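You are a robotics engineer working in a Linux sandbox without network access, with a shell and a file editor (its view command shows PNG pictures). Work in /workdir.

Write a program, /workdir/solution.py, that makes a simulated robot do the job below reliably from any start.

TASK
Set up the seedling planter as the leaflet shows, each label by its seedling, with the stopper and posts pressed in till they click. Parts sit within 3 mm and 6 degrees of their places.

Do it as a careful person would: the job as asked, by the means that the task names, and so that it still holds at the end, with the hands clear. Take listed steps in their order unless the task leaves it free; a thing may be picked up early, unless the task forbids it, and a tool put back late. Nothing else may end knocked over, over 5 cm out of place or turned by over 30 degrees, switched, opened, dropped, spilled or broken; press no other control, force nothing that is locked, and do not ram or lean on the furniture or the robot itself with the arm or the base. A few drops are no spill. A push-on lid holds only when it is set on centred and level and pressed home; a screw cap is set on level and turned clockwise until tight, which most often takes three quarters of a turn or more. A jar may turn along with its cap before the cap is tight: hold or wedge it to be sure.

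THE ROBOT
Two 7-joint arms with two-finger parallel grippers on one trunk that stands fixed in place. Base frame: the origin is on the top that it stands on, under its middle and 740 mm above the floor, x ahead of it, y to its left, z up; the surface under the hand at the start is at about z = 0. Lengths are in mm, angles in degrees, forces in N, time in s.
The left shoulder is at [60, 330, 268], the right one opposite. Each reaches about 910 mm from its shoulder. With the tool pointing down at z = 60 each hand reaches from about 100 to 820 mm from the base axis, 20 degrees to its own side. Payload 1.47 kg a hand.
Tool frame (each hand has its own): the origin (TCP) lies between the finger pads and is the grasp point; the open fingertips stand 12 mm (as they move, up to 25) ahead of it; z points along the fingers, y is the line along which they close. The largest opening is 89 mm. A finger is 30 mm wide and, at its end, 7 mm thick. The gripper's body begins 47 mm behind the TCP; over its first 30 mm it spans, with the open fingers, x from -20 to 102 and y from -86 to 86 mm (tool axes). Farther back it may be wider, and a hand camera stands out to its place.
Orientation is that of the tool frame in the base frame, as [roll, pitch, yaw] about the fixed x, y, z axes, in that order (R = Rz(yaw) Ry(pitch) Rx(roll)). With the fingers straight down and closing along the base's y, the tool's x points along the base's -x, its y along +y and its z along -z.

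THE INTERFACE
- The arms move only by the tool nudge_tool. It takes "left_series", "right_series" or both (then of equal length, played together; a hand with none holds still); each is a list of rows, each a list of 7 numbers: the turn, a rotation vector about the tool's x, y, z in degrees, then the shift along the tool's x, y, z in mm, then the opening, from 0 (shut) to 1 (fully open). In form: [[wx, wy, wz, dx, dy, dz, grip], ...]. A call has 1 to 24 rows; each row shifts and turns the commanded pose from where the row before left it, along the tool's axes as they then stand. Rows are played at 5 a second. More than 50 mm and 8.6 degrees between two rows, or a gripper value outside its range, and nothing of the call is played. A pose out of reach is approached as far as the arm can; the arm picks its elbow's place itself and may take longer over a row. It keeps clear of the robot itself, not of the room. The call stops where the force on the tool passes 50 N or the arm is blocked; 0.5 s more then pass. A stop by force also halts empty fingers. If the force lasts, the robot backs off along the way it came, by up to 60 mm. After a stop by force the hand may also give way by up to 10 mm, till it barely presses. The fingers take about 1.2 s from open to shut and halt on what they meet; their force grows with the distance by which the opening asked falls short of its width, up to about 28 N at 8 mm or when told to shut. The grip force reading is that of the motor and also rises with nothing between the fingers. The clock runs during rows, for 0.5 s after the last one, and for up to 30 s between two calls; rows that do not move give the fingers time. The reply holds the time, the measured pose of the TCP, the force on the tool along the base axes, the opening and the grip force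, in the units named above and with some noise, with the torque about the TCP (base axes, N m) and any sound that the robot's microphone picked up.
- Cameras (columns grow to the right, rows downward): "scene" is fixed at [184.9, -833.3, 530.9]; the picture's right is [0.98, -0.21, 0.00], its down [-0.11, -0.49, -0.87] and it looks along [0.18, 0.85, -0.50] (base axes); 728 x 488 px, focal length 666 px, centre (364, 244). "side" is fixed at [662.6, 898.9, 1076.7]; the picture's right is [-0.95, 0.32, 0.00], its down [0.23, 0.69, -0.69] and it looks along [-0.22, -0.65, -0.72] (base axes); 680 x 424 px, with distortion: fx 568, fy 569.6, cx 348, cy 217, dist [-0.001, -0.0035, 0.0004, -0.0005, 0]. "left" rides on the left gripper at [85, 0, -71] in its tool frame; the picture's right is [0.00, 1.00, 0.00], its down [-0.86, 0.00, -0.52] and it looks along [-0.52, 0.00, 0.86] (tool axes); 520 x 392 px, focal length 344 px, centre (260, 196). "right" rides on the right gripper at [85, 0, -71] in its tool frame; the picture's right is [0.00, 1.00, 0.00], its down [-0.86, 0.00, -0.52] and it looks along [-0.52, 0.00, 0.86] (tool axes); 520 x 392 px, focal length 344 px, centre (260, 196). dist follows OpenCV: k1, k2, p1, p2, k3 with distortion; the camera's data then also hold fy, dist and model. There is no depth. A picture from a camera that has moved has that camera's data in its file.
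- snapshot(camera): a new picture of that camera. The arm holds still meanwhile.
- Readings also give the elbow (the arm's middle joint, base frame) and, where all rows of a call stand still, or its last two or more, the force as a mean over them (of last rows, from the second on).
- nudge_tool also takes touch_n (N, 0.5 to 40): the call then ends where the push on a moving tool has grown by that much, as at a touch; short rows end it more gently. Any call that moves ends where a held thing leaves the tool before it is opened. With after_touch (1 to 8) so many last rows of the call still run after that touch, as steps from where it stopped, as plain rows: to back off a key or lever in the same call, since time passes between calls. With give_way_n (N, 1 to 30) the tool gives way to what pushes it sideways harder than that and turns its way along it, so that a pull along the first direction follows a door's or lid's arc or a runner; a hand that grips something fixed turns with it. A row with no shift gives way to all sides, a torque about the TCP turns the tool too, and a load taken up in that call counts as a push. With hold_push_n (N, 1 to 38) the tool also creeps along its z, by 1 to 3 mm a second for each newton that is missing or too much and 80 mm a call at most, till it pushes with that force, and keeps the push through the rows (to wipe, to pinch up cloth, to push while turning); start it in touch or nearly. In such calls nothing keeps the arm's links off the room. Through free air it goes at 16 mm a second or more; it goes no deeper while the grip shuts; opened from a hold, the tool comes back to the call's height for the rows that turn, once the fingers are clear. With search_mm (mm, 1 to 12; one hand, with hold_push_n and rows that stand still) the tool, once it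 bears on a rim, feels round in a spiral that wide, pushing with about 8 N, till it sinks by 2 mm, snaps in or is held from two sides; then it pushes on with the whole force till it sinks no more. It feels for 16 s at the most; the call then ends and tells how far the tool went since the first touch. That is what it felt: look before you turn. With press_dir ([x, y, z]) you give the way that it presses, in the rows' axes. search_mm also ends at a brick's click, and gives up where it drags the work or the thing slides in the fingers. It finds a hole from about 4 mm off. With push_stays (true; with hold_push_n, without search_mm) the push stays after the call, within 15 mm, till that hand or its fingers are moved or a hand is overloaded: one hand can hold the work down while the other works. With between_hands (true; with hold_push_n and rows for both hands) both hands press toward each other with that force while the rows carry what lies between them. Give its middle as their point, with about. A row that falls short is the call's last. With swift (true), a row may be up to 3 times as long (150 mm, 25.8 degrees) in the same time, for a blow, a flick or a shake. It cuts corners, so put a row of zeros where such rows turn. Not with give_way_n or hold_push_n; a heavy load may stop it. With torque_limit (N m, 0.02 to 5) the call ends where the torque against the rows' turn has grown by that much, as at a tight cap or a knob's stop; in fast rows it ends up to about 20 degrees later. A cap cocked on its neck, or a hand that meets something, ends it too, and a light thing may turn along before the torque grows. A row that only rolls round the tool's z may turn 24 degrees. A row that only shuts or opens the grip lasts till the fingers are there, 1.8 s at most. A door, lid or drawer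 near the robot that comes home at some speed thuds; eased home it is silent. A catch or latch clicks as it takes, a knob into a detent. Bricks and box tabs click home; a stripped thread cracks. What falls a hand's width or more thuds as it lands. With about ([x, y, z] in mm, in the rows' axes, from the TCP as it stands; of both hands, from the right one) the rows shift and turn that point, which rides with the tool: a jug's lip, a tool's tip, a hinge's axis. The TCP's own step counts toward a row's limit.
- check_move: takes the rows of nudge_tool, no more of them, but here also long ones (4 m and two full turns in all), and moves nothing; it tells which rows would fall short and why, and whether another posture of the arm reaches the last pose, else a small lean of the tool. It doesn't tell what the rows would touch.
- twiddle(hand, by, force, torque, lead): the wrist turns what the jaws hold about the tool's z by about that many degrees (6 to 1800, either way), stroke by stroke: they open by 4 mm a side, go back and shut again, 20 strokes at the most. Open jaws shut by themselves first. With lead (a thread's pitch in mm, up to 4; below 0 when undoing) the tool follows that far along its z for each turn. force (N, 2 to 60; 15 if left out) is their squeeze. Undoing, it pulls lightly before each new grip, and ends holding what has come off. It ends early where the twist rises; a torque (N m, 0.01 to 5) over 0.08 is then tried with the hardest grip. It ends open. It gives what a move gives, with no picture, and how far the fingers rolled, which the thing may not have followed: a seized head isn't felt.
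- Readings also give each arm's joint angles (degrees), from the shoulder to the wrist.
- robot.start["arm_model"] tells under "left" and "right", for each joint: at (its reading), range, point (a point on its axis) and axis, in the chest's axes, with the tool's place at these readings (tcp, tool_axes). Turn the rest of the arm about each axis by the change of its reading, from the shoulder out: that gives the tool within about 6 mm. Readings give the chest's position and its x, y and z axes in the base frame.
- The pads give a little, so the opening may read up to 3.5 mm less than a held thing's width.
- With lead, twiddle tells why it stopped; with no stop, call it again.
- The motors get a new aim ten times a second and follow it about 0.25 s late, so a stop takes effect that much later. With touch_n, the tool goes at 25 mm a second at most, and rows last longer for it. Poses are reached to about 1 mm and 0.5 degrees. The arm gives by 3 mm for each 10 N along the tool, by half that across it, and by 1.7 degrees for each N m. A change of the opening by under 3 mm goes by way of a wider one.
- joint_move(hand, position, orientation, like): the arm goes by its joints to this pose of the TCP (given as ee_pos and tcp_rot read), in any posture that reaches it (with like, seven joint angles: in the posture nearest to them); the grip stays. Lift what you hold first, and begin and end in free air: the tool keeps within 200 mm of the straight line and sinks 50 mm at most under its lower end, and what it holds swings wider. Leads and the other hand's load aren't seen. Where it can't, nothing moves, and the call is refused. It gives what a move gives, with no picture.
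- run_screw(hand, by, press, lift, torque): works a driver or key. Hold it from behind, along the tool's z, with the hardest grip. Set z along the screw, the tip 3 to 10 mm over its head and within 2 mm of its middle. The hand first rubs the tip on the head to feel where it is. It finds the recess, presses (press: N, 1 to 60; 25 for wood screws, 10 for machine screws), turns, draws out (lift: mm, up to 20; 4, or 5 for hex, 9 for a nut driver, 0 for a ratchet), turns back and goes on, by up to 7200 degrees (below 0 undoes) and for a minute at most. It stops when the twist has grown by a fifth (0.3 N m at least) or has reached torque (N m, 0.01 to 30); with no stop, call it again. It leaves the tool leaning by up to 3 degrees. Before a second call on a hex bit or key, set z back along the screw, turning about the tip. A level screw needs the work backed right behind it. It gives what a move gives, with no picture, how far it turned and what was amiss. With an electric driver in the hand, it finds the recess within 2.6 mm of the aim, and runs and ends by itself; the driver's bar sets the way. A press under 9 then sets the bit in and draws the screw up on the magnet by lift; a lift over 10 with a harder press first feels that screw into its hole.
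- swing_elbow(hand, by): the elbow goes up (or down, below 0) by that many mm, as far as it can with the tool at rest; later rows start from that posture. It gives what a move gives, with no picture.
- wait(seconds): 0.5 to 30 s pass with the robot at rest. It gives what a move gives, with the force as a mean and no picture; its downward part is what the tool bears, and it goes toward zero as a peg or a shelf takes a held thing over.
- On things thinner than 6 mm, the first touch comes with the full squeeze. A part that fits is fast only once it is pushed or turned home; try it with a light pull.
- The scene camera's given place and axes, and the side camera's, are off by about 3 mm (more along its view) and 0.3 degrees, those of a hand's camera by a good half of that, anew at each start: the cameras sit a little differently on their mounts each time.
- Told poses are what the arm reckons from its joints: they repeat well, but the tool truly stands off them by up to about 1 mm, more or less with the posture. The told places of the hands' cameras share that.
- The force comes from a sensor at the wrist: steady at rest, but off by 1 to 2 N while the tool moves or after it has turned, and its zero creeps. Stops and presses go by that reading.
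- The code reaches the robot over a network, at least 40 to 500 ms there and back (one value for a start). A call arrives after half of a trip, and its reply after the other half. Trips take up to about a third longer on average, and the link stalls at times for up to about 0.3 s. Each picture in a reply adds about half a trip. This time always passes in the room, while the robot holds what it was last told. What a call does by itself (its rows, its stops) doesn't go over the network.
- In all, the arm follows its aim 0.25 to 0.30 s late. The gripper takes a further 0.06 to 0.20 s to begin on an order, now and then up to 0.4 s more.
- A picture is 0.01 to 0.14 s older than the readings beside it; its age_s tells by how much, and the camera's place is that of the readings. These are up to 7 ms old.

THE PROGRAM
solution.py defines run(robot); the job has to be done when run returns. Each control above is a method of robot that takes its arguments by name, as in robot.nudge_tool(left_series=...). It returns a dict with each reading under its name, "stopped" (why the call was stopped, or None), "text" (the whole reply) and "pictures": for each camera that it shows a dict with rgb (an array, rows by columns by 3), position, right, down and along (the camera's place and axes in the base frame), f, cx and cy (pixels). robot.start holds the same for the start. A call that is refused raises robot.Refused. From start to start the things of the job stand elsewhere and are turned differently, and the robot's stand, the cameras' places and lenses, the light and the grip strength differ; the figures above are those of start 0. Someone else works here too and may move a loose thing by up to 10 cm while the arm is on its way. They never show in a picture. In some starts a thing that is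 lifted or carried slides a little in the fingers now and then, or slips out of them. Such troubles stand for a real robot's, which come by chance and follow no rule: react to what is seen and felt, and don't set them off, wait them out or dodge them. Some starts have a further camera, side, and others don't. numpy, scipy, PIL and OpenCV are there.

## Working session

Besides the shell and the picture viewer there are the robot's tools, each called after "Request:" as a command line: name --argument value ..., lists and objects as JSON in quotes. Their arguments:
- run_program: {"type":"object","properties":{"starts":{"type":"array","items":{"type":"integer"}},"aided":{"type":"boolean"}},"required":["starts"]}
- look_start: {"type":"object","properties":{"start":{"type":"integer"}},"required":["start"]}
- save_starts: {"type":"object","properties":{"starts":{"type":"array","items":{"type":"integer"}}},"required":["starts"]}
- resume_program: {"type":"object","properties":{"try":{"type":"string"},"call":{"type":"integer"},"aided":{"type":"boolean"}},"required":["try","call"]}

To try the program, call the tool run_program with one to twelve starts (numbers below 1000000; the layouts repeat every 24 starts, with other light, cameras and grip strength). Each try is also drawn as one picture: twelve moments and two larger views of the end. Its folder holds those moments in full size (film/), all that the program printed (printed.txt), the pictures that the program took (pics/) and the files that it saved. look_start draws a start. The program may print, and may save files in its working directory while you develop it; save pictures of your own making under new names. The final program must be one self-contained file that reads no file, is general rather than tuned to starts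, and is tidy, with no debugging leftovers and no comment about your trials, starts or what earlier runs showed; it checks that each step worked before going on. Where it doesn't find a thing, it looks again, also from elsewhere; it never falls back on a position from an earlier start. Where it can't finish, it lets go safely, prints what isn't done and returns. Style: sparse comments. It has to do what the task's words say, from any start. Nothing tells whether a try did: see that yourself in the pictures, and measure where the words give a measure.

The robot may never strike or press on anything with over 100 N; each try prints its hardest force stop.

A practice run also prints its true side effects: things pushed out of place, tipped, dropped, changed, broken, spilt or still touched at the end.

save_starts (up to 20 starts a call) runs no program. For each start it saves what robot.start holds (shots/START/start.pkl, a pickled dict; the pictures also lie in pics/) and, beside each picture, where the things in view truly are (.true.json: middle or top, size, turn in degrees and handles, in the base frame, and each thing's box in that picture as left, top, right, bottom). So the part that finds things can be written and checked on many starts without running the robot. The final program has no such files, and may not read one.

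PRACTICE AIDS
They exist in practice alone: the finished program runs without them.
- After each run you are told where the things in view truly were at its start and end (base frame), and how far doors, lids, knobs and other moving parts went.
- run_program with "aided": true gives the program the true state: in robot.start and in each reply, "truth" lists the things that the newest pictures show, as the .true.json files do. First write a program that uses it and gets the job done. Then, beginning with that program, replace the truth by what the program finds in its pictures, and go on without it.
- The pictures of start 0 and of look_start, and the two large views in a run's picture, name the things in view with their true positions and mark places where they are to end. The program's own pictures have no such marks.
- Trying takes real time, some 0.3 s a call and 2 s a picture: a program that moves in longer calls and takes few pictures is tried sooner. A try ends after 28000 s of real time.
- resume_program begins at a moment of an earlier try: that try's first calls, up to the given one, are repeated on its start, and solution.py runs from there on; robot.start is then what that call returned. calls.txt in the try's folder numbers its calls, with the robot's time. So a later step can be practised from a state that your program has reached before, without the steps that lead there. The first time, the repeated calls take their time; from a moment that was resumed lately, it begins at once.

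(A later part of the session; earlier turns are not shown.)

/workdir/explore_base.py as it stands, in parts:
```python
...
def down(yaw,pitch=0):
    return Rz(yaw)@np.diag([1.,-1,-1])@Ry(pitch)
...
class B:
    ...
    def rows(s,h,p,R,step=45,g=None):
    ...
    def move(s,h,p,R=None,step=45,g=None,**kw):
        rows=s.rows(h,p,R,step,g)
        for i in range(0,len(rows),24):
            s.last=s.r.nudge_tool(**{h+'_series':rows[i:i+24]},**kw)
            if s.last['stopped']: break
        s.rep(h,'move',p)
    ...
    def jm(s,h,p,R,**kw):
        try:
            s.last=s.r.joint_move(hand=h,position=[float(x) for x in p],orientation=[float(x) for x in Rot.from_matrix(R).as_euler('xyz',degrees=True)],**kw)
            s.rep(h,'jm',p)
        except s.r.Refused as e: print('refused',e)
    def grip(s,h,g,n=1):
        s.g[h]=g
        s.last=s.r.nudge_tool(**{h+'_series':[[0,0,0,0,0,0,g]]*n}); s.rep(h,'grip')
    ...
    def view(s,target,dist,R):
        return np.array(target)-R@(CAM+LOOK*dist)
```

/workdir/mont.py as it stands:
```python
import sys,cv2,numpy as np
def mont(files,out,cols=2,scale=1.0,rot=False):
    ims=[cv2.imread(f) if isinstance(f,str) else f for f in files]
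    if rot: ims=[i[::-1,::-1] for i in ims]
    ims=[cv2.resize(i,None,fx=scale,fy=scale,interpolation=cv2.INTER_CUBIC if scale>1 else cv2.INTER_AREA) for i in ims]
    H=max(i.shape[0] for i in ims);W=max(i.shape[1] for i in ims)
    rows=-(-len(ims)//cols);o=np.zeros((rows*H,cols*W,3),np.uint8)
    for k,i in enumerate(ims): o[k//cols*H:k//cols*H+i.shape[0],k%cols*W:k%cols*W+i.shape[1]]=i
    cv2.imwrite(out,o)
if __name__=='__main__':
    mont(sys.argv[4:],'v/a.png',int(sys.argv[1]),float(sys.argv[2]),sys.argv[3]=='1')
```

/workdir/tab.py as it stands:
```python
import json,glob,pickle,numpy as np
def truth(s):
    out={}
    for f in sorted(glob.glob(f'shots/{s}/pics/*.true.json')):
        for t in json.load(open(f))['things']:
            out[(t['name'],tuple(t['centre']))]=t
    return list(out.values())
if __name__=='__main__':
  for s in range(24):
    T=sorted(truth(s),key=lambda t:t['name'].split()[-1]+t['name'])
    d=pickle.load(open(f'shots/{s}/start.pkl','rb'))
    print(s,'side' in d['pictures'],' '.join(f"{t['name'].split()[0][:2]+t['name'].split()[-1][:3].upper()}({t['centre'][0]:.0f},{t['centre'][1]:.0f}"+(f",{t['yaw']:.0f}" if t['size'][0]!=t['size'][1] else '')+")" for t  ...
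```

View /workdir/v/a.png

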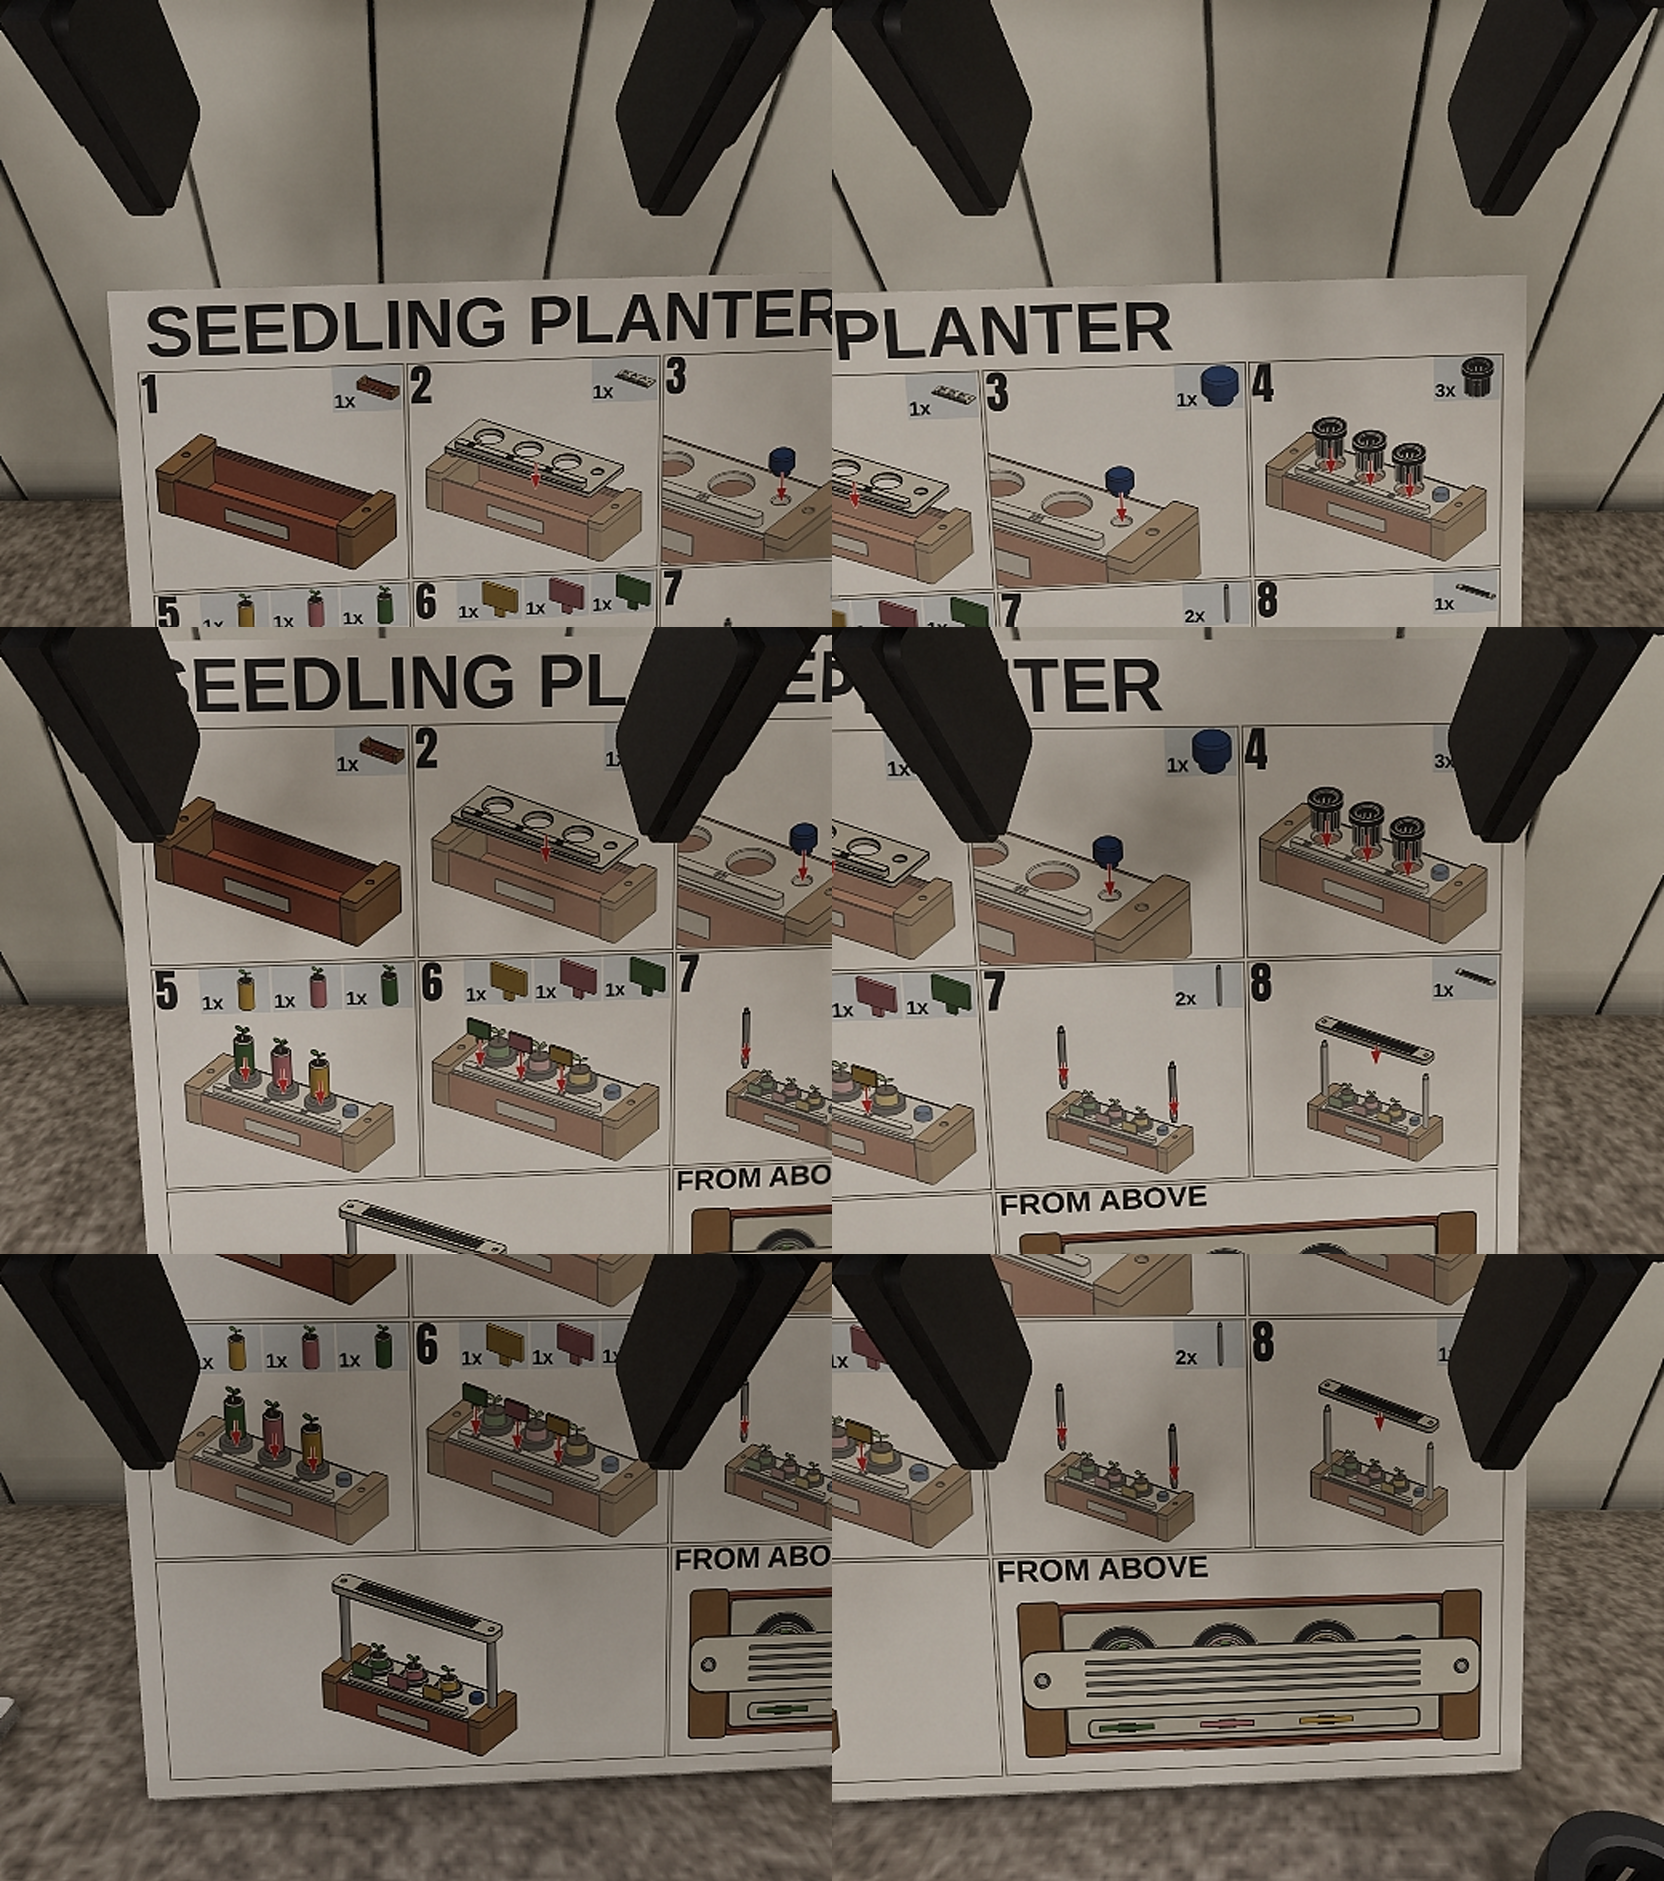

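```bash
cd /workdir; python3 mont.py 2 1.5 0 runs/003_start0/my_{trough0,trough1,label0,deck0,post0,stop0,r0,l0}.png
```

```text
(no output)
```

View /workdir/v/a.png

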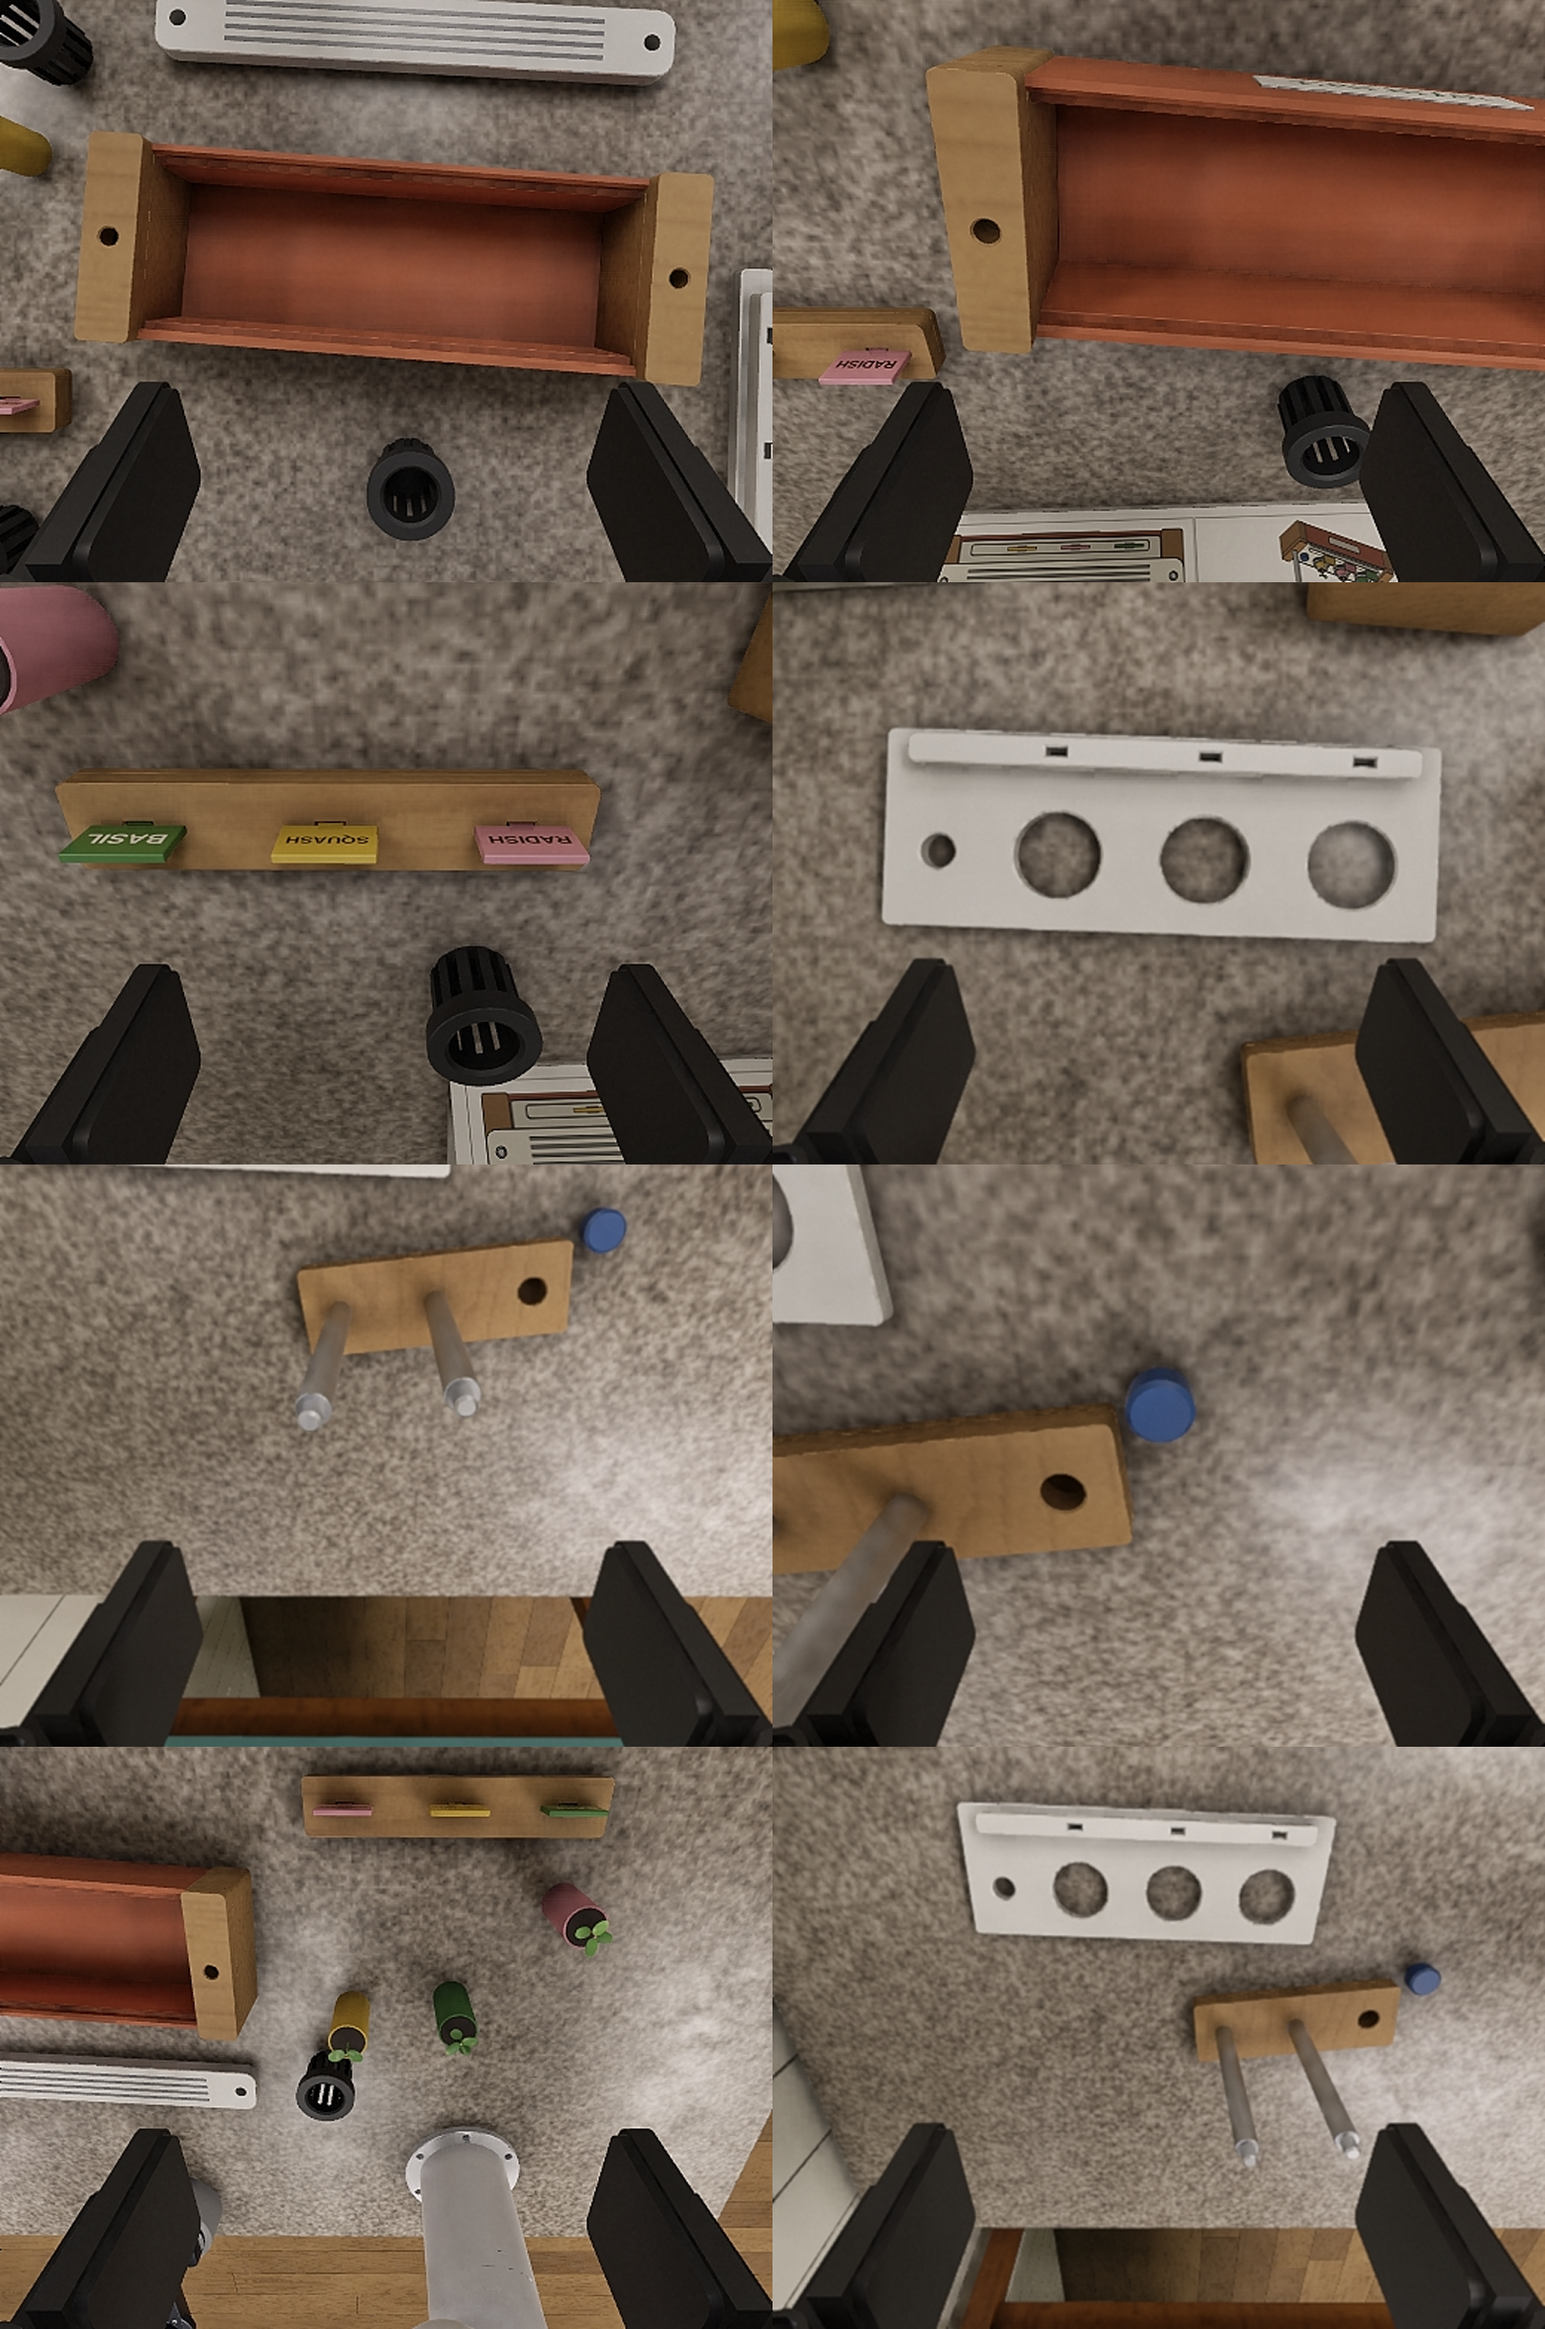

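```bash
cd /workdir
cat explore_base.py > solution.py; cat >> solution.py <<'E'
def run(robot):
    b=B(robot)
    b.jm('left',[300,600,400],down(48),like=[-48,-20,0,110,0,90,0])
    b.jm('right',[400,-330,330],down(0),like=[0,-20,0,110,0,90,0])
    h='right'
    def n(rows,**kw):
        b.last=robot.nudge_tool(right_series=rows,**kw); L=b.last; print(rows[0],len(rows),L['clock'],L['right_ee_pos'],L['right_tcp_rot'],L['right_joint angles'])
    Z=[0,0,0,0,0,0,1]
    for i in range(3): n([Z])
    for i in range(5): n([[0,0,0,0.3,0,0,1]])
    for i in range(5): n([[0,0,0,-0.3,0,0,1]])
    for i in range(5): n([[0,0,0,0,0.3,0,1]])
    for i in range(5): n([[0,0,0,0,-0.3,0,1]])
    for i in range(3): n([[0,0,0.15,0,0,0,1]])
    for i in range(3): n([[0,0,-0.15,0,0,0,1]])
    for k in range(2):
        n([[0,0,0,40,0,0,1]]*3); n([Z]); n([[0,0,0,-40,0,0,1]]*3); n([Z]*3)
        n([[0,0,0,0,40,0,1]]*3); n([[0,0,0,0,-40,0,1]]*3)
        n([[0,0,0,0,0,10,1]]*3); n([[0,0,0,0,0,-10,1]]*3)
    k=0
    def shot(h,p,R):
        nonlocal k
        b.move(h,p,R); b.last=robot.wait(seconds=0.5); r=robot.snapshot(camera=h); d=dict(b.last); d['pictures']=r['pictures']; d['hand']=h
        pickle.dump(d,open(f'c{k:02d}.pkl','wb')); cv2.imwrite(f'my_c{k:02d}.png',r['pictures'][h]['rgb'][:,:,::-1]); k+=1
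    for yaw in (0,-70,-140,-70,0,70,140):
        shot('right',[400,-300,260],down(yaw))
    shot('right',[380,-280,160],down(140))
    for yaw in (140,70,0,-70,-140):
        R=down(yaw,31); shot('right',b.view([370,-300,0],300,R),R)
    for yaw in (-70,0):
        R=down(yaw,-25); shot('right',b.view([330,-280,40],260,R),R)
    for yaw in (0,90):
        R=down(yaw,31); shot('right',b.view([345,38,76],300,R),R)
    R=down(90,0); shot('right',b.view([335,-90,76],170,R),R)
    R=down(170,-15); shot('right',b.view([350,-70,66],190,R),R)
    R=down(170,0); shot('right',b.view([485,48,50],170,R),R)
    R=down(170,31); shot('right',b.view([485,48,50],170,R),R)
    R=down(170,31); shot('right',b.view([191,53,19],290,R),R)
    R=down(170,-20); shot('right',b.view([290,38,30],290,R),R)
    b.move('right',[350,-250,400],down(90))
    b.move('right',[350,-100,400],down(0))
    R=down(-90,59)
    b.jm('left',[450,400,450],down(0),like=[-10,-20,0,110,0,90,0])
    R=down(90,-59); shot('left',b.view([370,-100,500],380,R),R)
    b.move('right',[350,-100,400],down(-90)); shot('left',b.view([350,-100,480],330,R),R)
    b.grip('right',0.5);  shot('left',b.view([350,-100,480],330,R),R)
    b.grip('right',0.15);  shot('left',b.view([350,-100,480],330,R),R)
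    b.grip('right',0);  shot('left',b.view([350,-100,480],330,R),R)
    b.move('right',[350,-500,400],down(-30))
    R=down(30,-50); shot('left',b.view([0,0,200],560,R),R)
    R=down(0,0); b.move('left',[450,400,350],R)
    for yaw in (0,70,140,70,0,-70,-140):
        shot('left',[430,400,300],down(yaw))
    for yaw in (-90,0,90):
        R=down(yaw,31); shot('left',b.view([450,370,0],350,R),R)
    R=down(90,-40); shot('left',b.view([370,447,110],290,R),R)
    R=down(90,0); shot('left',[358,447,240],R)
    shot('left',[550,318,240],R)
    R=down(0,20); b.move('left',[550,318,240],R); shot('left',b.view([540,318,10],200,R),R)
E
```

```text
(no output)
```

Request:
run_program --starts '[0]'

```text
start 0: the program ran to its end; ended at 269 s after 186 calls; force stops 0; side effects: none; picture: runs/004_start0/film.png
truly, at the start (base frame, mm): planter trough middle [345.0, 38.0, 38.0], turned -95.0 degrees; planter deck middle [492.0, 318.0, 11.0], turned -2.0 degrees; net cup middle [485.0, 48.0, 26.0], turned 75.0 degrees; basil seedling middle [276.0, -304.0, 44.0], turned 119.0 degrees; basil label middle [435.0, -376.0, 26.0], turned -90.0 degrees; net cup middle [198.0, -191.0, 26.0], turned 169.0 degrees; radish seedling middle [362.0, -389.0, 44.0], turned -13.0 degrees; radish label middle [436.0, -216.0, 26.0], turned -90.0 degrees; net cup middle [531.0, -228.0, 26.0], turned 79.0 degrees; squash seedling middle [266.0, -215.0, 44.0], turned -92.0 degrees; squash label middle [435.0, -296.0, 26.0], turned -90.0 degrees; grow light bar middle [191.0, 53.0, 10.0], turned -94.0 degrees; filler stopper middle [254.0, 402.0, 12.0], turned -116.0 degrees; lamp post middle [358.0, 447.0, 95.0], turned -84.0 degrees; lamp post middle [423.0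, 454.0, 95.0], turned -84.0 degrees; leaflet middle [689.0, -20.0, 133.0], turned -87.0 degrees
truly, at the end (base frame, mm): planter trough middle [345.0, 38.0, 38.0], turned -95.0 degrees; planter deck middle [492.0, 318.0, 11.0], turned -2.0 degrees; net cup middle [485.0, 48.0, 26.0], turned 75.0 degrees; basil seedling middle [276.0, -304.0, 44.0], turned 119.0 degrees; basil label middle [435.0, -376.0, 26.0], turned -90.0 degrees; net cup middle [198.0, -191.0, 26.0], turned 169.0 degrees; radish seedling middle [362.0, -389.0, 44.0], turned -13.0 degrees; radish label middle [436.0, -216.0, 26.0], turned -90.0 degrees; net cup middle [531.0, -228.0, 26.0], turned 79.0 degrees; squash seedling middle [266.0, -215.0, 44.0], turned -92.0 degrees; squash label middle [435.0, -296.0, 26.0], turned -90.0 degrees; grow light bar middle [191.0, 53.0, 10.0], turned -94.0 degrees; filler stopper middle [254.0, 402.0, 12.0], turned -116.0 degrees; lamp post middle [358.0, 447.0, 95.0], turned -84.0 degrees; lamp post middle [423.0, 454.0, 95.0], turned -84.0 degrees; post holder middle [358.0, 447.0, 10.0], turned -84.0 degrees
.3, -1.3] T [0.05, 0.15, 0.0] o 88.7 0.1 q [1.1, -20.5, -10.1, 125.1, -3.7, 74.9, -77.5] None []
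    ["left joints allow a turn about the tool's z of: [100.0, -320.0]"]
move left t 230.8 [430 400 300] [429.9, 400.5, 299.6] [-179.8, 0.0, -140.4] F [0.3, -0.1, -0.8] T [0.02, 0.04, 0.0] o 88.7 0.0 q [12.4, -21.4, -19.6, 125.1, -7.2, 75.2, -144.6] None []
    ["left joints allow a turn about the tool's z of: [30.0, -360.0]"]
move left t 235.0 [450.  405.5 245.4] [448.8, 405.3, 245.6] [179.6, -31.2, -89.9] F [1.1, -0.2, -1.0] T [-0.05, 0.15, -0.09] o 88.7 0.0 q [6.0, -5.9, -31.5, 121.9, 25.3, 78.8, -123.4] None []
    ["left joints allow a turn about the tool's z of: [50.0, -300.0]"]
move left t 240.1 [414.5 370.  245.4] [415.0, 370.2, 244.4] [179.9, -31.1, 0.1] F [1.1, 0.1, -1.0] T [-0.01, 0.06, -0.01] o 88.7 0.1 q [-19.8, -46.4, 12.8, 162.9, 24.9, 33.8, -25.5] None []
    ["left joints allow a turn about the tool's z of: [210.0, -230.0]"]
move left t 245.1 [450.  334.5 245.4] [449.2, 333.7, 246.0] [-179.9, -31.3, 89.8] F [0.8, 0.1, -0.9] T [0.07, 0.1, 0.03] o 88.7 0.1 q [-71.5, -53.2, 70.5, 129.6, 19.5, 69.0, 74.2] None []
    ["left joints allow a turn about the tool's z of: [290.0, -140.0]"]
move left t 250.3 [370.  610.7 204. ] [371.2, 610.6, 203.9] [180.0, 40.2, 90.2] F [1.5, -0.2, -1.4] T [-0.09, 0.15, -0.15] o 88.7 0.1 q [-89.8, 21.7, 40.2, 102.1, 12.1, 92.1, 39.5] None []
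    ["left joints allow a turn about the tool's z of: [280.0, -140.0]"]
move left t 254.9 [358 447 240] [356.7, 448.6, 238.8] [179.8, -0.1, 90.0] F [1.1, -0.3, -0.9] T [0.05, 0.16, -0.01] o 88.7 0.1 q [-76.4, -44.7, 43.8, 141.5, 30.2, 75.8, 39.9] None []
    ["left joints allow a turn about the tool's z of: [320.0, -180.0]"]
move left t 259.6 [550 318 240] [548.7, 319.0, 239.4] [-179.9, -0.1, 90.0] F [0.8, -0.1, -1.1] T [0.03, 0.12, -0.01] o 88.7 0.1 q [-102.1, -32.1, 89.0, 109.3, 33.3, 74.3, 66.7] None []
    ["left joints allow a turn about the tool's z of: [260.0, -130.0]"]
move left t 265.4 [550 318 240] [550.4, 316.7, 240.2] [179.8, -20.1, -0.1] F [1.2, 0.2, -1.5] T [-0.02, 0.09, -0.02] o 88.7 0.0 q [-61.5, -19.0, 59.9, 131.0, 26.0, 40.8, -17.4] None []
    ["left joints allow a turn about the tool's z of: [170.0, -220.0]"]
move left t 267.2 [523.  318.  110.5] [522.4, 317.9, 110.1] [-180.0, -19.7, 0.3] F [0.9, -0.2, -1.1] T [0.04, 0.05, 0.01] o 88.7 0.1 q [-97.8, -3.0, 100.5, 146.1, 7.3, 13.8, -3.2] None []
    ["left joints allow a turn about the tool's z of: [170.0, -220.0]"]
```

```bash
cd /workdir; d=$(ls -d runs/*|tail -1); echo $d; head -52 $d/printed.txt | cut -c1-150; grep -v None $d/printed.txt | grep ^move | cut -c1-300; grep ^move $d/printed.txt | sed 's/F .* q/q/' | cut -c1-170 | head -24
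```

```text
runs/004_start0
jm left t 3.9 [300 600 400] [299.6, 600.3, 400.2] [179.8, 0.1, 48.0] F [1.0, -0.2, -1.4] T [0.04, 0.15, -0.02] o 88.7 0.0 q [-47.9, -20.7, -0.5, 109.2
jm right t 7.6 [ 400 -330  330] [400.6, -330.0, 330.0] [179.9, -0.1, 0.1] F [-1.8, -1.8, -2.0] T [0.21, -0.27, -0.04] o 88.7 0.0 q [0.7, -27.0, -0.5, 
[0, 0, 0, 0, 0, 0, 1] 1 8.7 [400.5, -330.0, 329.9] [179.9, 0.0, 0.0] [0.7, -27.0, -0.5, 125.8, -0.3, 81.1, 0.3]
[0, 0, 0, 0, 0, 0, 1] 1 9.7 [400.5, -330.0, 329.9] [179.9, 0.0, 0.0] [0.7, -27.0, -0.5, 125.8, -0.3, 81.1, 0.3]
[0, 0, 0, 0, 0, 0, 1] 1 10.8 [400.5, -330.0, 329.9] [179.9, 0.0, 0.0] [0.7, -27.0, -0.5, 125.8, -0.3, 81.1, 0.3]
[0, 0, 0, 0.3, 0, 0, 1] 1 11.8 [400.5, -330.0, 329.9] [179.9, 0.0, 0.0] [0.7, -27.0, -0.5, 125.8, -0.3, 81.1, 0.3]
[0, 0, 0, 0.3, 0, 0, 1] 1 12.9 [400.5, -330.0, 329.9] [179.9, 0.0, 0.0] [0.7, -27.0, -0.5, 125.8, -0.3, 81.1, 0.3]
[0, 0, 0, 0.3, 0, 0, 1] 1 13.9 [400.5, -330.0, 329.9] [179.9, 0.0, 0.0] [0.7, -27.0, -0.5, 125.8, -0.3, 81.1, 0.3]
[0, 0, 0, 0.3, 0, 0, 1] 1 15.0 [401.3, -330.1, 329.9] [179.9, 0.0, 0.0] [0.7, -26.8, -0.5, 125.7, -0.3, 81.0, 0.3]
[0, 0, 0, 0.3, 0, 0, 1] 1 16.0 [401.3, -330.1, 329.9] [179.9, 0.0, 0.0] [0.7, -26.8, -0.5, 125.7, -0.3, 81.0, 0.3]
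[0, 0, 0, -0.3, 0, 0, 1] 1 17.1 [401.3, -330.1, 329.9] [179.9, 0.0, 0.0] [0.7, -26.8, -0.5, 125.7, -0.3, 81.0, 0.3]
[0, 0, 0, -0.3, 0, 0, 1] 1 18.2 [400.5, -329.8, 329.8] [179.9, -0.1, 0.0] [0.7, -27.0, -0.5, 125.8, -0.3, 81.1, 0.3]
[0, 0, 0, -0.3, 0, 0, 1] 1 19.2 [400.4, -329.8, 329.7] [179.9, 0.0, 0.0] [0.7, -27.0, -0.5, 125.9, -0.3, 81.1, 0.3]
[0, 0, 0, -0.3, 0, 0, 1] 1 20.3 [400.4, -329.8, 329.7] [179.9, 0.0, 0.0] [0.7, -27.0, -0.5, 125.9, -0.3, 81.1, 0.3]
[0, 0, 0, -0.3, 0, 0, 1] 1 21.3 [400.4, -329.8, 329.7] [179.9, 0.0, 0.0] [0.7, -27.0, -0.5, 125.9, -0.3, 81.1, 0.3]
[0, 0, 0, 0, 0.3, 0, 1] 1 22.4 [400.4, -329.8, 329.7] [179.9, 0.0, 0.0] [0.7, -27.0, -0.5, 125.9, -0.3, 81.1, 0.3]
[0, 0, 0, 0, 0.3, 0, 1] 1 23.4 [400.4, -330.8, 329.8] [179.9, 0.0, 0.0] [0.7, -27.0, -0.6, 125.9, -0.4, 81.1, 0.2]
[0, 0, 0, 0, 0.3, 0, 1] 1 24.5 [400.4, -330.7, 329.8] [179.9, 0.0, 0.0] [0.7, -27.0, -0.6, 125.9, -0.4, 81.1, 0.2]
[0, 0, 0, 0, 0.3, 0, 1] 1 25.6 [400.4, -330.7, 329.8] [179.9, 0.0, 0.0] [0.7, -27.0, -0.6, 125.9, -0.4, 81.1, 0.2]
[0, 0, 0, 0, 0.3, 0, 1] 1 26.6 [400.1, -331.8, 329.8] [179.9, 0.0, 0.0] [0.6, -27.0, -0.7, 125.9, -0.4, 81.1, 0.1]
[0, 0, 0, 0, -0.3, 0, 1] 1 27.7 [400.1, -331.7, 329.8] [179.9, 0.0, 0.0] [0.7, -27.0, -0.7, 125.9, -0.4, 81.1, 0.1]
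[0, 0, 0, 0, -0.3, 0, 1] 1 28.7 [400.4, -330.8, 329.6] [179.9, 0.0, 0.0] [0.7, -27.0, -0.6, 125.9, -0.4, 81.1, 0.2]
[0, 0, 0, 0, -0.3, 0, 1] 1 29.8 [400.3, -330.8, 329.6] [179.9, 0.0, 0.0] [0.7, -27.0, -0.6, 125.9, -0.4, 81.1, 0.2]
[0, 0, 0, 0, -0.3, 0, 1] 1 30.8 [400.3, -330.8, 329.6] [179.9, 0.0, 0.0] [0.7, -27.0, -0.6, 125.9, -0.4, 81.1, 0.2]
[0, 0, 0, 0, -0.3, 0, 1] 1 31.9 [400.6, -330.0, 329.9] [179.9, 0.0, 0.0] [0.7, -27.0, -0.5, 125.9, -0.3, 81.0, 0.3]
[0, 0, 0.15, 0, 0, 0, 1] 1 32.9 [400.5, -330.1, 329.9] [179.9, 0.0, 0.0] [0.7, -27.0, -0.5, 125.9, -0.3, 81.0, 0.3]
[0, 0, 0.15, 0, 0, 0, 1] 1 34.0 [400.5, -330.1, 329.9] [179.9, 0.0, -0.5] [0.6, -27.0, -0.4, 125.9, -0.3, 81.0, 0.8]
[0, 0, 0.15, 0, 0, 0, 1] 1 35.0 [400.5, -330.1, 329.8] [179.9, 0.0, -0.5] [0.6, -27.0, -0.4, 125.9, -0.3, 81.0, 0.8]
[0, 0, -0.15, 0, 0, 0, 1] 1 36.1 [400.5, -330.1, 329.8] [179.9, 0.0, -0.5] [0.6, -27.0, -0.4, 125.9, -0.3, 81.0, 0.8]
[0, 0, -0.15, 0, 0, 0, 1] 1 37.2 [400.5, -330.1, 329.8] [179.9, 0.0, 0.0] [0.7, -27.0, -0.5, 125.9, -0.3, 81.0, 0.3]
[0, 0, -0.15, 0, 0, 0, 1] 1 38.2 [400.5, -330.1, 329.8] [179.9, 0.0, 0.0] [0.7, -27.0, -0.5, 125.9, -0.3, 81.0, 0.3]
[0, 0, 0, 40, 0, 0, 1] 3 39.8 [520.2, -330.0, 330.2] [179.9, 0.0, 0.0] [0.7, -3.7, -0.6, 104.3, -0.2, 79.4, 0.1]
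[0, 0, 0, 0, 0, 0, 1] 1 40.9 [520.3, -330.0, 330.1] [179.9, 0.0, 0.0] [0.7, -3.8, -0.6, 104.4, -0.2, 79.3, 0.1]
[0, 0, 0, -40, 0, 0, 1] 3 42.5 [399.7, -329.8, 329.9] [179.9, -0.1, 0.0] [0.7, -27.2, -0.5, 126.0, -0.3, 81.1, 0.3]
[0, 0, 0, 0, 0, 0, 1] 3 43.9 [399.8, -329.7, 329.9] [179.9, 0.0, 0.0] [0.7, -27.1, -0.5, 125.9, -0.3, 81.1, 0.3]
[0, 0, 0, 0, 40, 0, 1] 3 45.5 [400.1, -450.7, 329.6] [179.9, 0.0, 0.0] [-4.5, -23.6, -12.0, 122.7, -4.9, 80.4, -14.8]
[0, 0, 0, 0, -40, 0, 1] 3 47.0 [399.5, -329.8, 330.1] [179.7, 0.0, 0.0] [0.6, -27.2, -0.3, 125.9, -0.4, 81.2, 0.4]
[0, 0, 0, 0, 0, 10, 1] 3 48.4 [399.9, -330.3, 299.9] [179.9, 0.0, 0.0] [0.6, -27.2, -0.4, 130.9, -0.3, 76.3, 0.2]
[0, 0, 0, 0, 0, -10, 1] 3 49.9 [399.7, -330.3, 330.3] [179.9, -0.1, 0.0] [0.6, -27.2, -0.4, 125.9, -0.3, 81.1, 0.2]
[0, 0, 0, 40, 0, 0, 1] 3 51.5 [519.9, -329.9, 330.2] [179.9, 0.0, 0.0] [0.6, -3.7, -0.5, 104.3, -0.1, 79.4, 0.1]
[0, 0, 0, 0, 0, 0, 1] 1 52.6 [519.9, -330.0, 330.2] [179.9, 0.0, 0.0] [0.6, -3.8, -0.5, 104.4, -0.2, 79.3, 0.1]
[0, 0, 0, -40, 0, 0, 1] 3 54.0 [399.5, -330.3, 329.9] [179.9, -0.2, 0.0] [0.5, -27.3, -0.4, 126.1, -0.3, 81.0, 0.2]
[0, 0, 0, 0, 0, 0, 1] 3 55.5 [399.8, -330.3, 329.6] [179.9, 0.0, 0.0] [0.5, -27.1, -0.4, 126.0, -0.3, 81.1, 0.2]
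[0, 0, 0, 0, 40, 0, 1] 3 56.9 [399.6, -451.0, 329.5] [-180.0, 0.0, 0.0] [-4.7, -23.6, -12.0, 122.8, -4.8, 80.4, -15.0]
[0, 0, 0, 0, -40, 0, 1] 3 58.4 [399.6, -329.8, 329.6] [179.7, 0.0, 0.0] [0.4, -27.1, -0.2, 126.0, -0.4, 81.1, 0.3]
[0, 0, 0, 0, 0, 10, 1] 3 59.9 [399.9, -330.0, 300.2] [179.9, 0.0, 0.0] [0.4, -27.2, -0.3, 130.9, -0.2, 76.3, 0.2]
[0, 0, 0, 0, 0, -10, 1] 3 61.3 [399.7, -330.2, 330.4] [179.9, -0.1, 0.0] [0.4, -27.1, -0.3, 125.9, -0.2, 81.2, 0.2]
move right t 62.6 [ 400 -300  260] [399.6, -299.3, 259.6] [179.8, 0.0, 0.0] F [-1.3, -2.0, -1.8] T [0.25, -0.22, -0.03] o 88.7 0.1 q [2.0, -26.3, 2.8,
    ["right joints allow a turn about the tool's z of: [240.0, -250.0]"]
move right t 67.0 [ 400 -300  260] [400.7, -299.7, 260.9] [-180.0, 0.2, -70.3] F [-1.3, -2.1, -1.6] T [0.26, -0.19, -0.03] o 88.7 0.0 q [-11.1, -26.9,
    ["right joints allow a turn about the tool's z of: [170.0, -320.0]"]
move right t 71.4 [ 400 -300  260] [400.4, -300.6, 260.9] [179.8, 0.1, -140.2] F [-0.5, -0.7, -0.9] T [0.08, -0.07, -0.02] o 88.7 0.1 q [-24.6, -29.2,
move right t 62.6 [ 400 -300  260] [399.6, -299.3, 259.6] [179.8, 0.0, 0.0] q [2.0, -26.3, 2.8, 136.8, 1.2, 69.5, 4.1] None []
move right t 67.0 [ 400 -300  260] [400.7, -299.7, 260.9] [-180.0, 0.2, -70.3] q [-11.1, -26.9, 13.6, 136.4, 6.7, 70.1, 69.1] None []
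move right t 71.4 [ 400 -300  260] [400.4, -300.6, 260.9] [179.8, 0.1, -140.2] q [-24.6, -29.2, 24.7, 136.2, 12.7, 71.2, 133.3] None []
move right t 75.8 [ 400 -300  260] [400.0, -299.7, 259.4] [179.9, -0.2, -69.8] q [-10.6, -27.1, 13.5, 136.7, 6.2, 69.8, 69.1] None []
move right t 80.2 [ 400 -300  260] [399.9, -299.6, 260.6] [-179.8, -0.2, 0.1] q [2.6, -26.5, 2.1, 136.8, 1.1, 69.5, 4.0] None []
move right t 84.6 [ 400 -300  260] [399.5, -300.0, 259.3] [180.0, 0.1, 70.3] q [15.5, -26.6, -8.8, 136.8, -4.3, 69.7, -61.3] None []
move right t 89.1 [ 400 -300  260] [400.2, -299.2, 260.5] [-179.8, 0.1, 140.1] q [28.7, -28.0, -19.8, 136.4, -9.9, 70.6, -125.8] None []
move right t 92.3 [ 380 -280  160] [379.7, -279.5, 160.3] [179.9, -0.3, 140.0] q [29.2, -25.0, -20.0, 151.5, -10.2, 52.7, -122.9] None []
move right t 95.8 [ 397.3 -322.9  195.4] [397.8, -323.3, 195.3] [-180.0, -31.0, 140.0] q [30.4, -2.1, -39.5, 124.5, 14.2, 84.5, -153.6] None []
move right t 100.2 [ 357.8 -333.5  195.4] [357.6, -333.2, 194.7] [179.8, -31.1, 69.9] q [7.8, -39.3, -27.8, 158.7, 16.8, 55.1, -94.2] None []
move right t 104.7 [ 334.4 -300.   195.4] [334.4, -300.2, 195.6] [179.6, -30.7, 0.1] q [-6.7, -75.2, 24.0, 180.1, 28.5, 44.6, -9.0] None []
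move right t 109.2 [ 357.8 -266.5  195.4] [357.9, -266.0, 195.5] [-179.8, -30.9, -70.1] q [-38.5, -65.1, 64.3, 151.7, 27.7, 64.3, 66.4] None []
move right t 113.5 [ 397.3 -277.1  195.4] [397.2, -277.8, 195.1] [-179.9, -31.2, -140.1] q [-85.1, -61.6, 79.7, 119.0, 32.0, 97.8, 114.2] None []
move right t 118.3 [ 367.2 -382.3  156.5] [367.0, -381.9, 155.9] [-179.7, 25.2, -70.2] q [-75.8, -19.0, 50.7, 140.8, 32.3, 74.9, 26.0] None []
move right t 122.8 [ 438.8 -280.   156.5] [438.8, -279.5, 156.4] [179.9, 25.2, 0.2] q [-56.2, 19.9, 67.6, 117.1, -12.7, 80.7, 18.9] None []
move right t 127.2 [309.4  38.  271.4] [308.7, 38.2, 271.4] [-180.0, -31.0, 0.2] q [-20.9, -66.0, 67.3, 130.8, 44.2, 61.8, 26.5] None []
move right t 132.2 [345.    2.4 271.4] [345.6, 2.2, 271.7] [179.6, -30.8, 90.0] q [2.8, -25.7, 32.8, 137.4, 48.7, 55.1, -80.5] None []
move right t 135.7 [335.  -87.1 150.5] [334.8, -87.3, 150.9] [-179.6, -0.2, 90.2] q [-8.7, -20.4, 48.9, 144.0, 20.0, 51.7, -64.7] None []
move right t 140.5 [314.1 -63.7 151.1] [313.8, -64.2, 150.8] [-180.0, 15.3, 169.8] q [9.9, -24.4, 43.2, 151.8, 4.8, 39.1, -121.8] None []
move right t 144.1 [482.2  48.5 124.5] [482.4, 49.6, 124.3] [-179.9, -0.4, 170.2] q [6.9, 31.7, 41.6, 100.4, -24.0, 57.5, -112.7] None []
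move right t 147.5 [520.4  41.8 115.4] [519.7, 41.8, 116.3] [179.9, -31.1, 170.2] q [9.8, 58.9, 41.5, 58.4, -10.9, 92.5, -127.5] None []
move right t 152.3 [226.1  46.8 204.4] [227.4, 47.4, 204.8] [180.0, -31.0, 170.1] q [-20.3, 3.8, 73.2, 121.5, 24.8, 73.9, -127.3] None []
move right t 157.1 [170.2  59.1 174.3] [169.5, 59.2, 174.1] [179.9, 20.1, 169.9] q [-1.9, -48.3, 77.5, 135.1, 32.1, 58.8, -115.8] None []
move right t 162.8 [ 350 -250  400] [349.0, -249.1, 400.6] [-179.9, 0.2, 90.0] q [-28.3, -38.3, 27.0, 117.0, 16.3, 98.0, -94.2] None []
```

```bash
cd /workdir; ls runs/004_start0/my_* | wc -l; python3 mont.py 3 1.0 0 runs/004_start0/my_c{23,24,25,27,28,39,18,19,20,22,42,13}.png
```

```text
43
```

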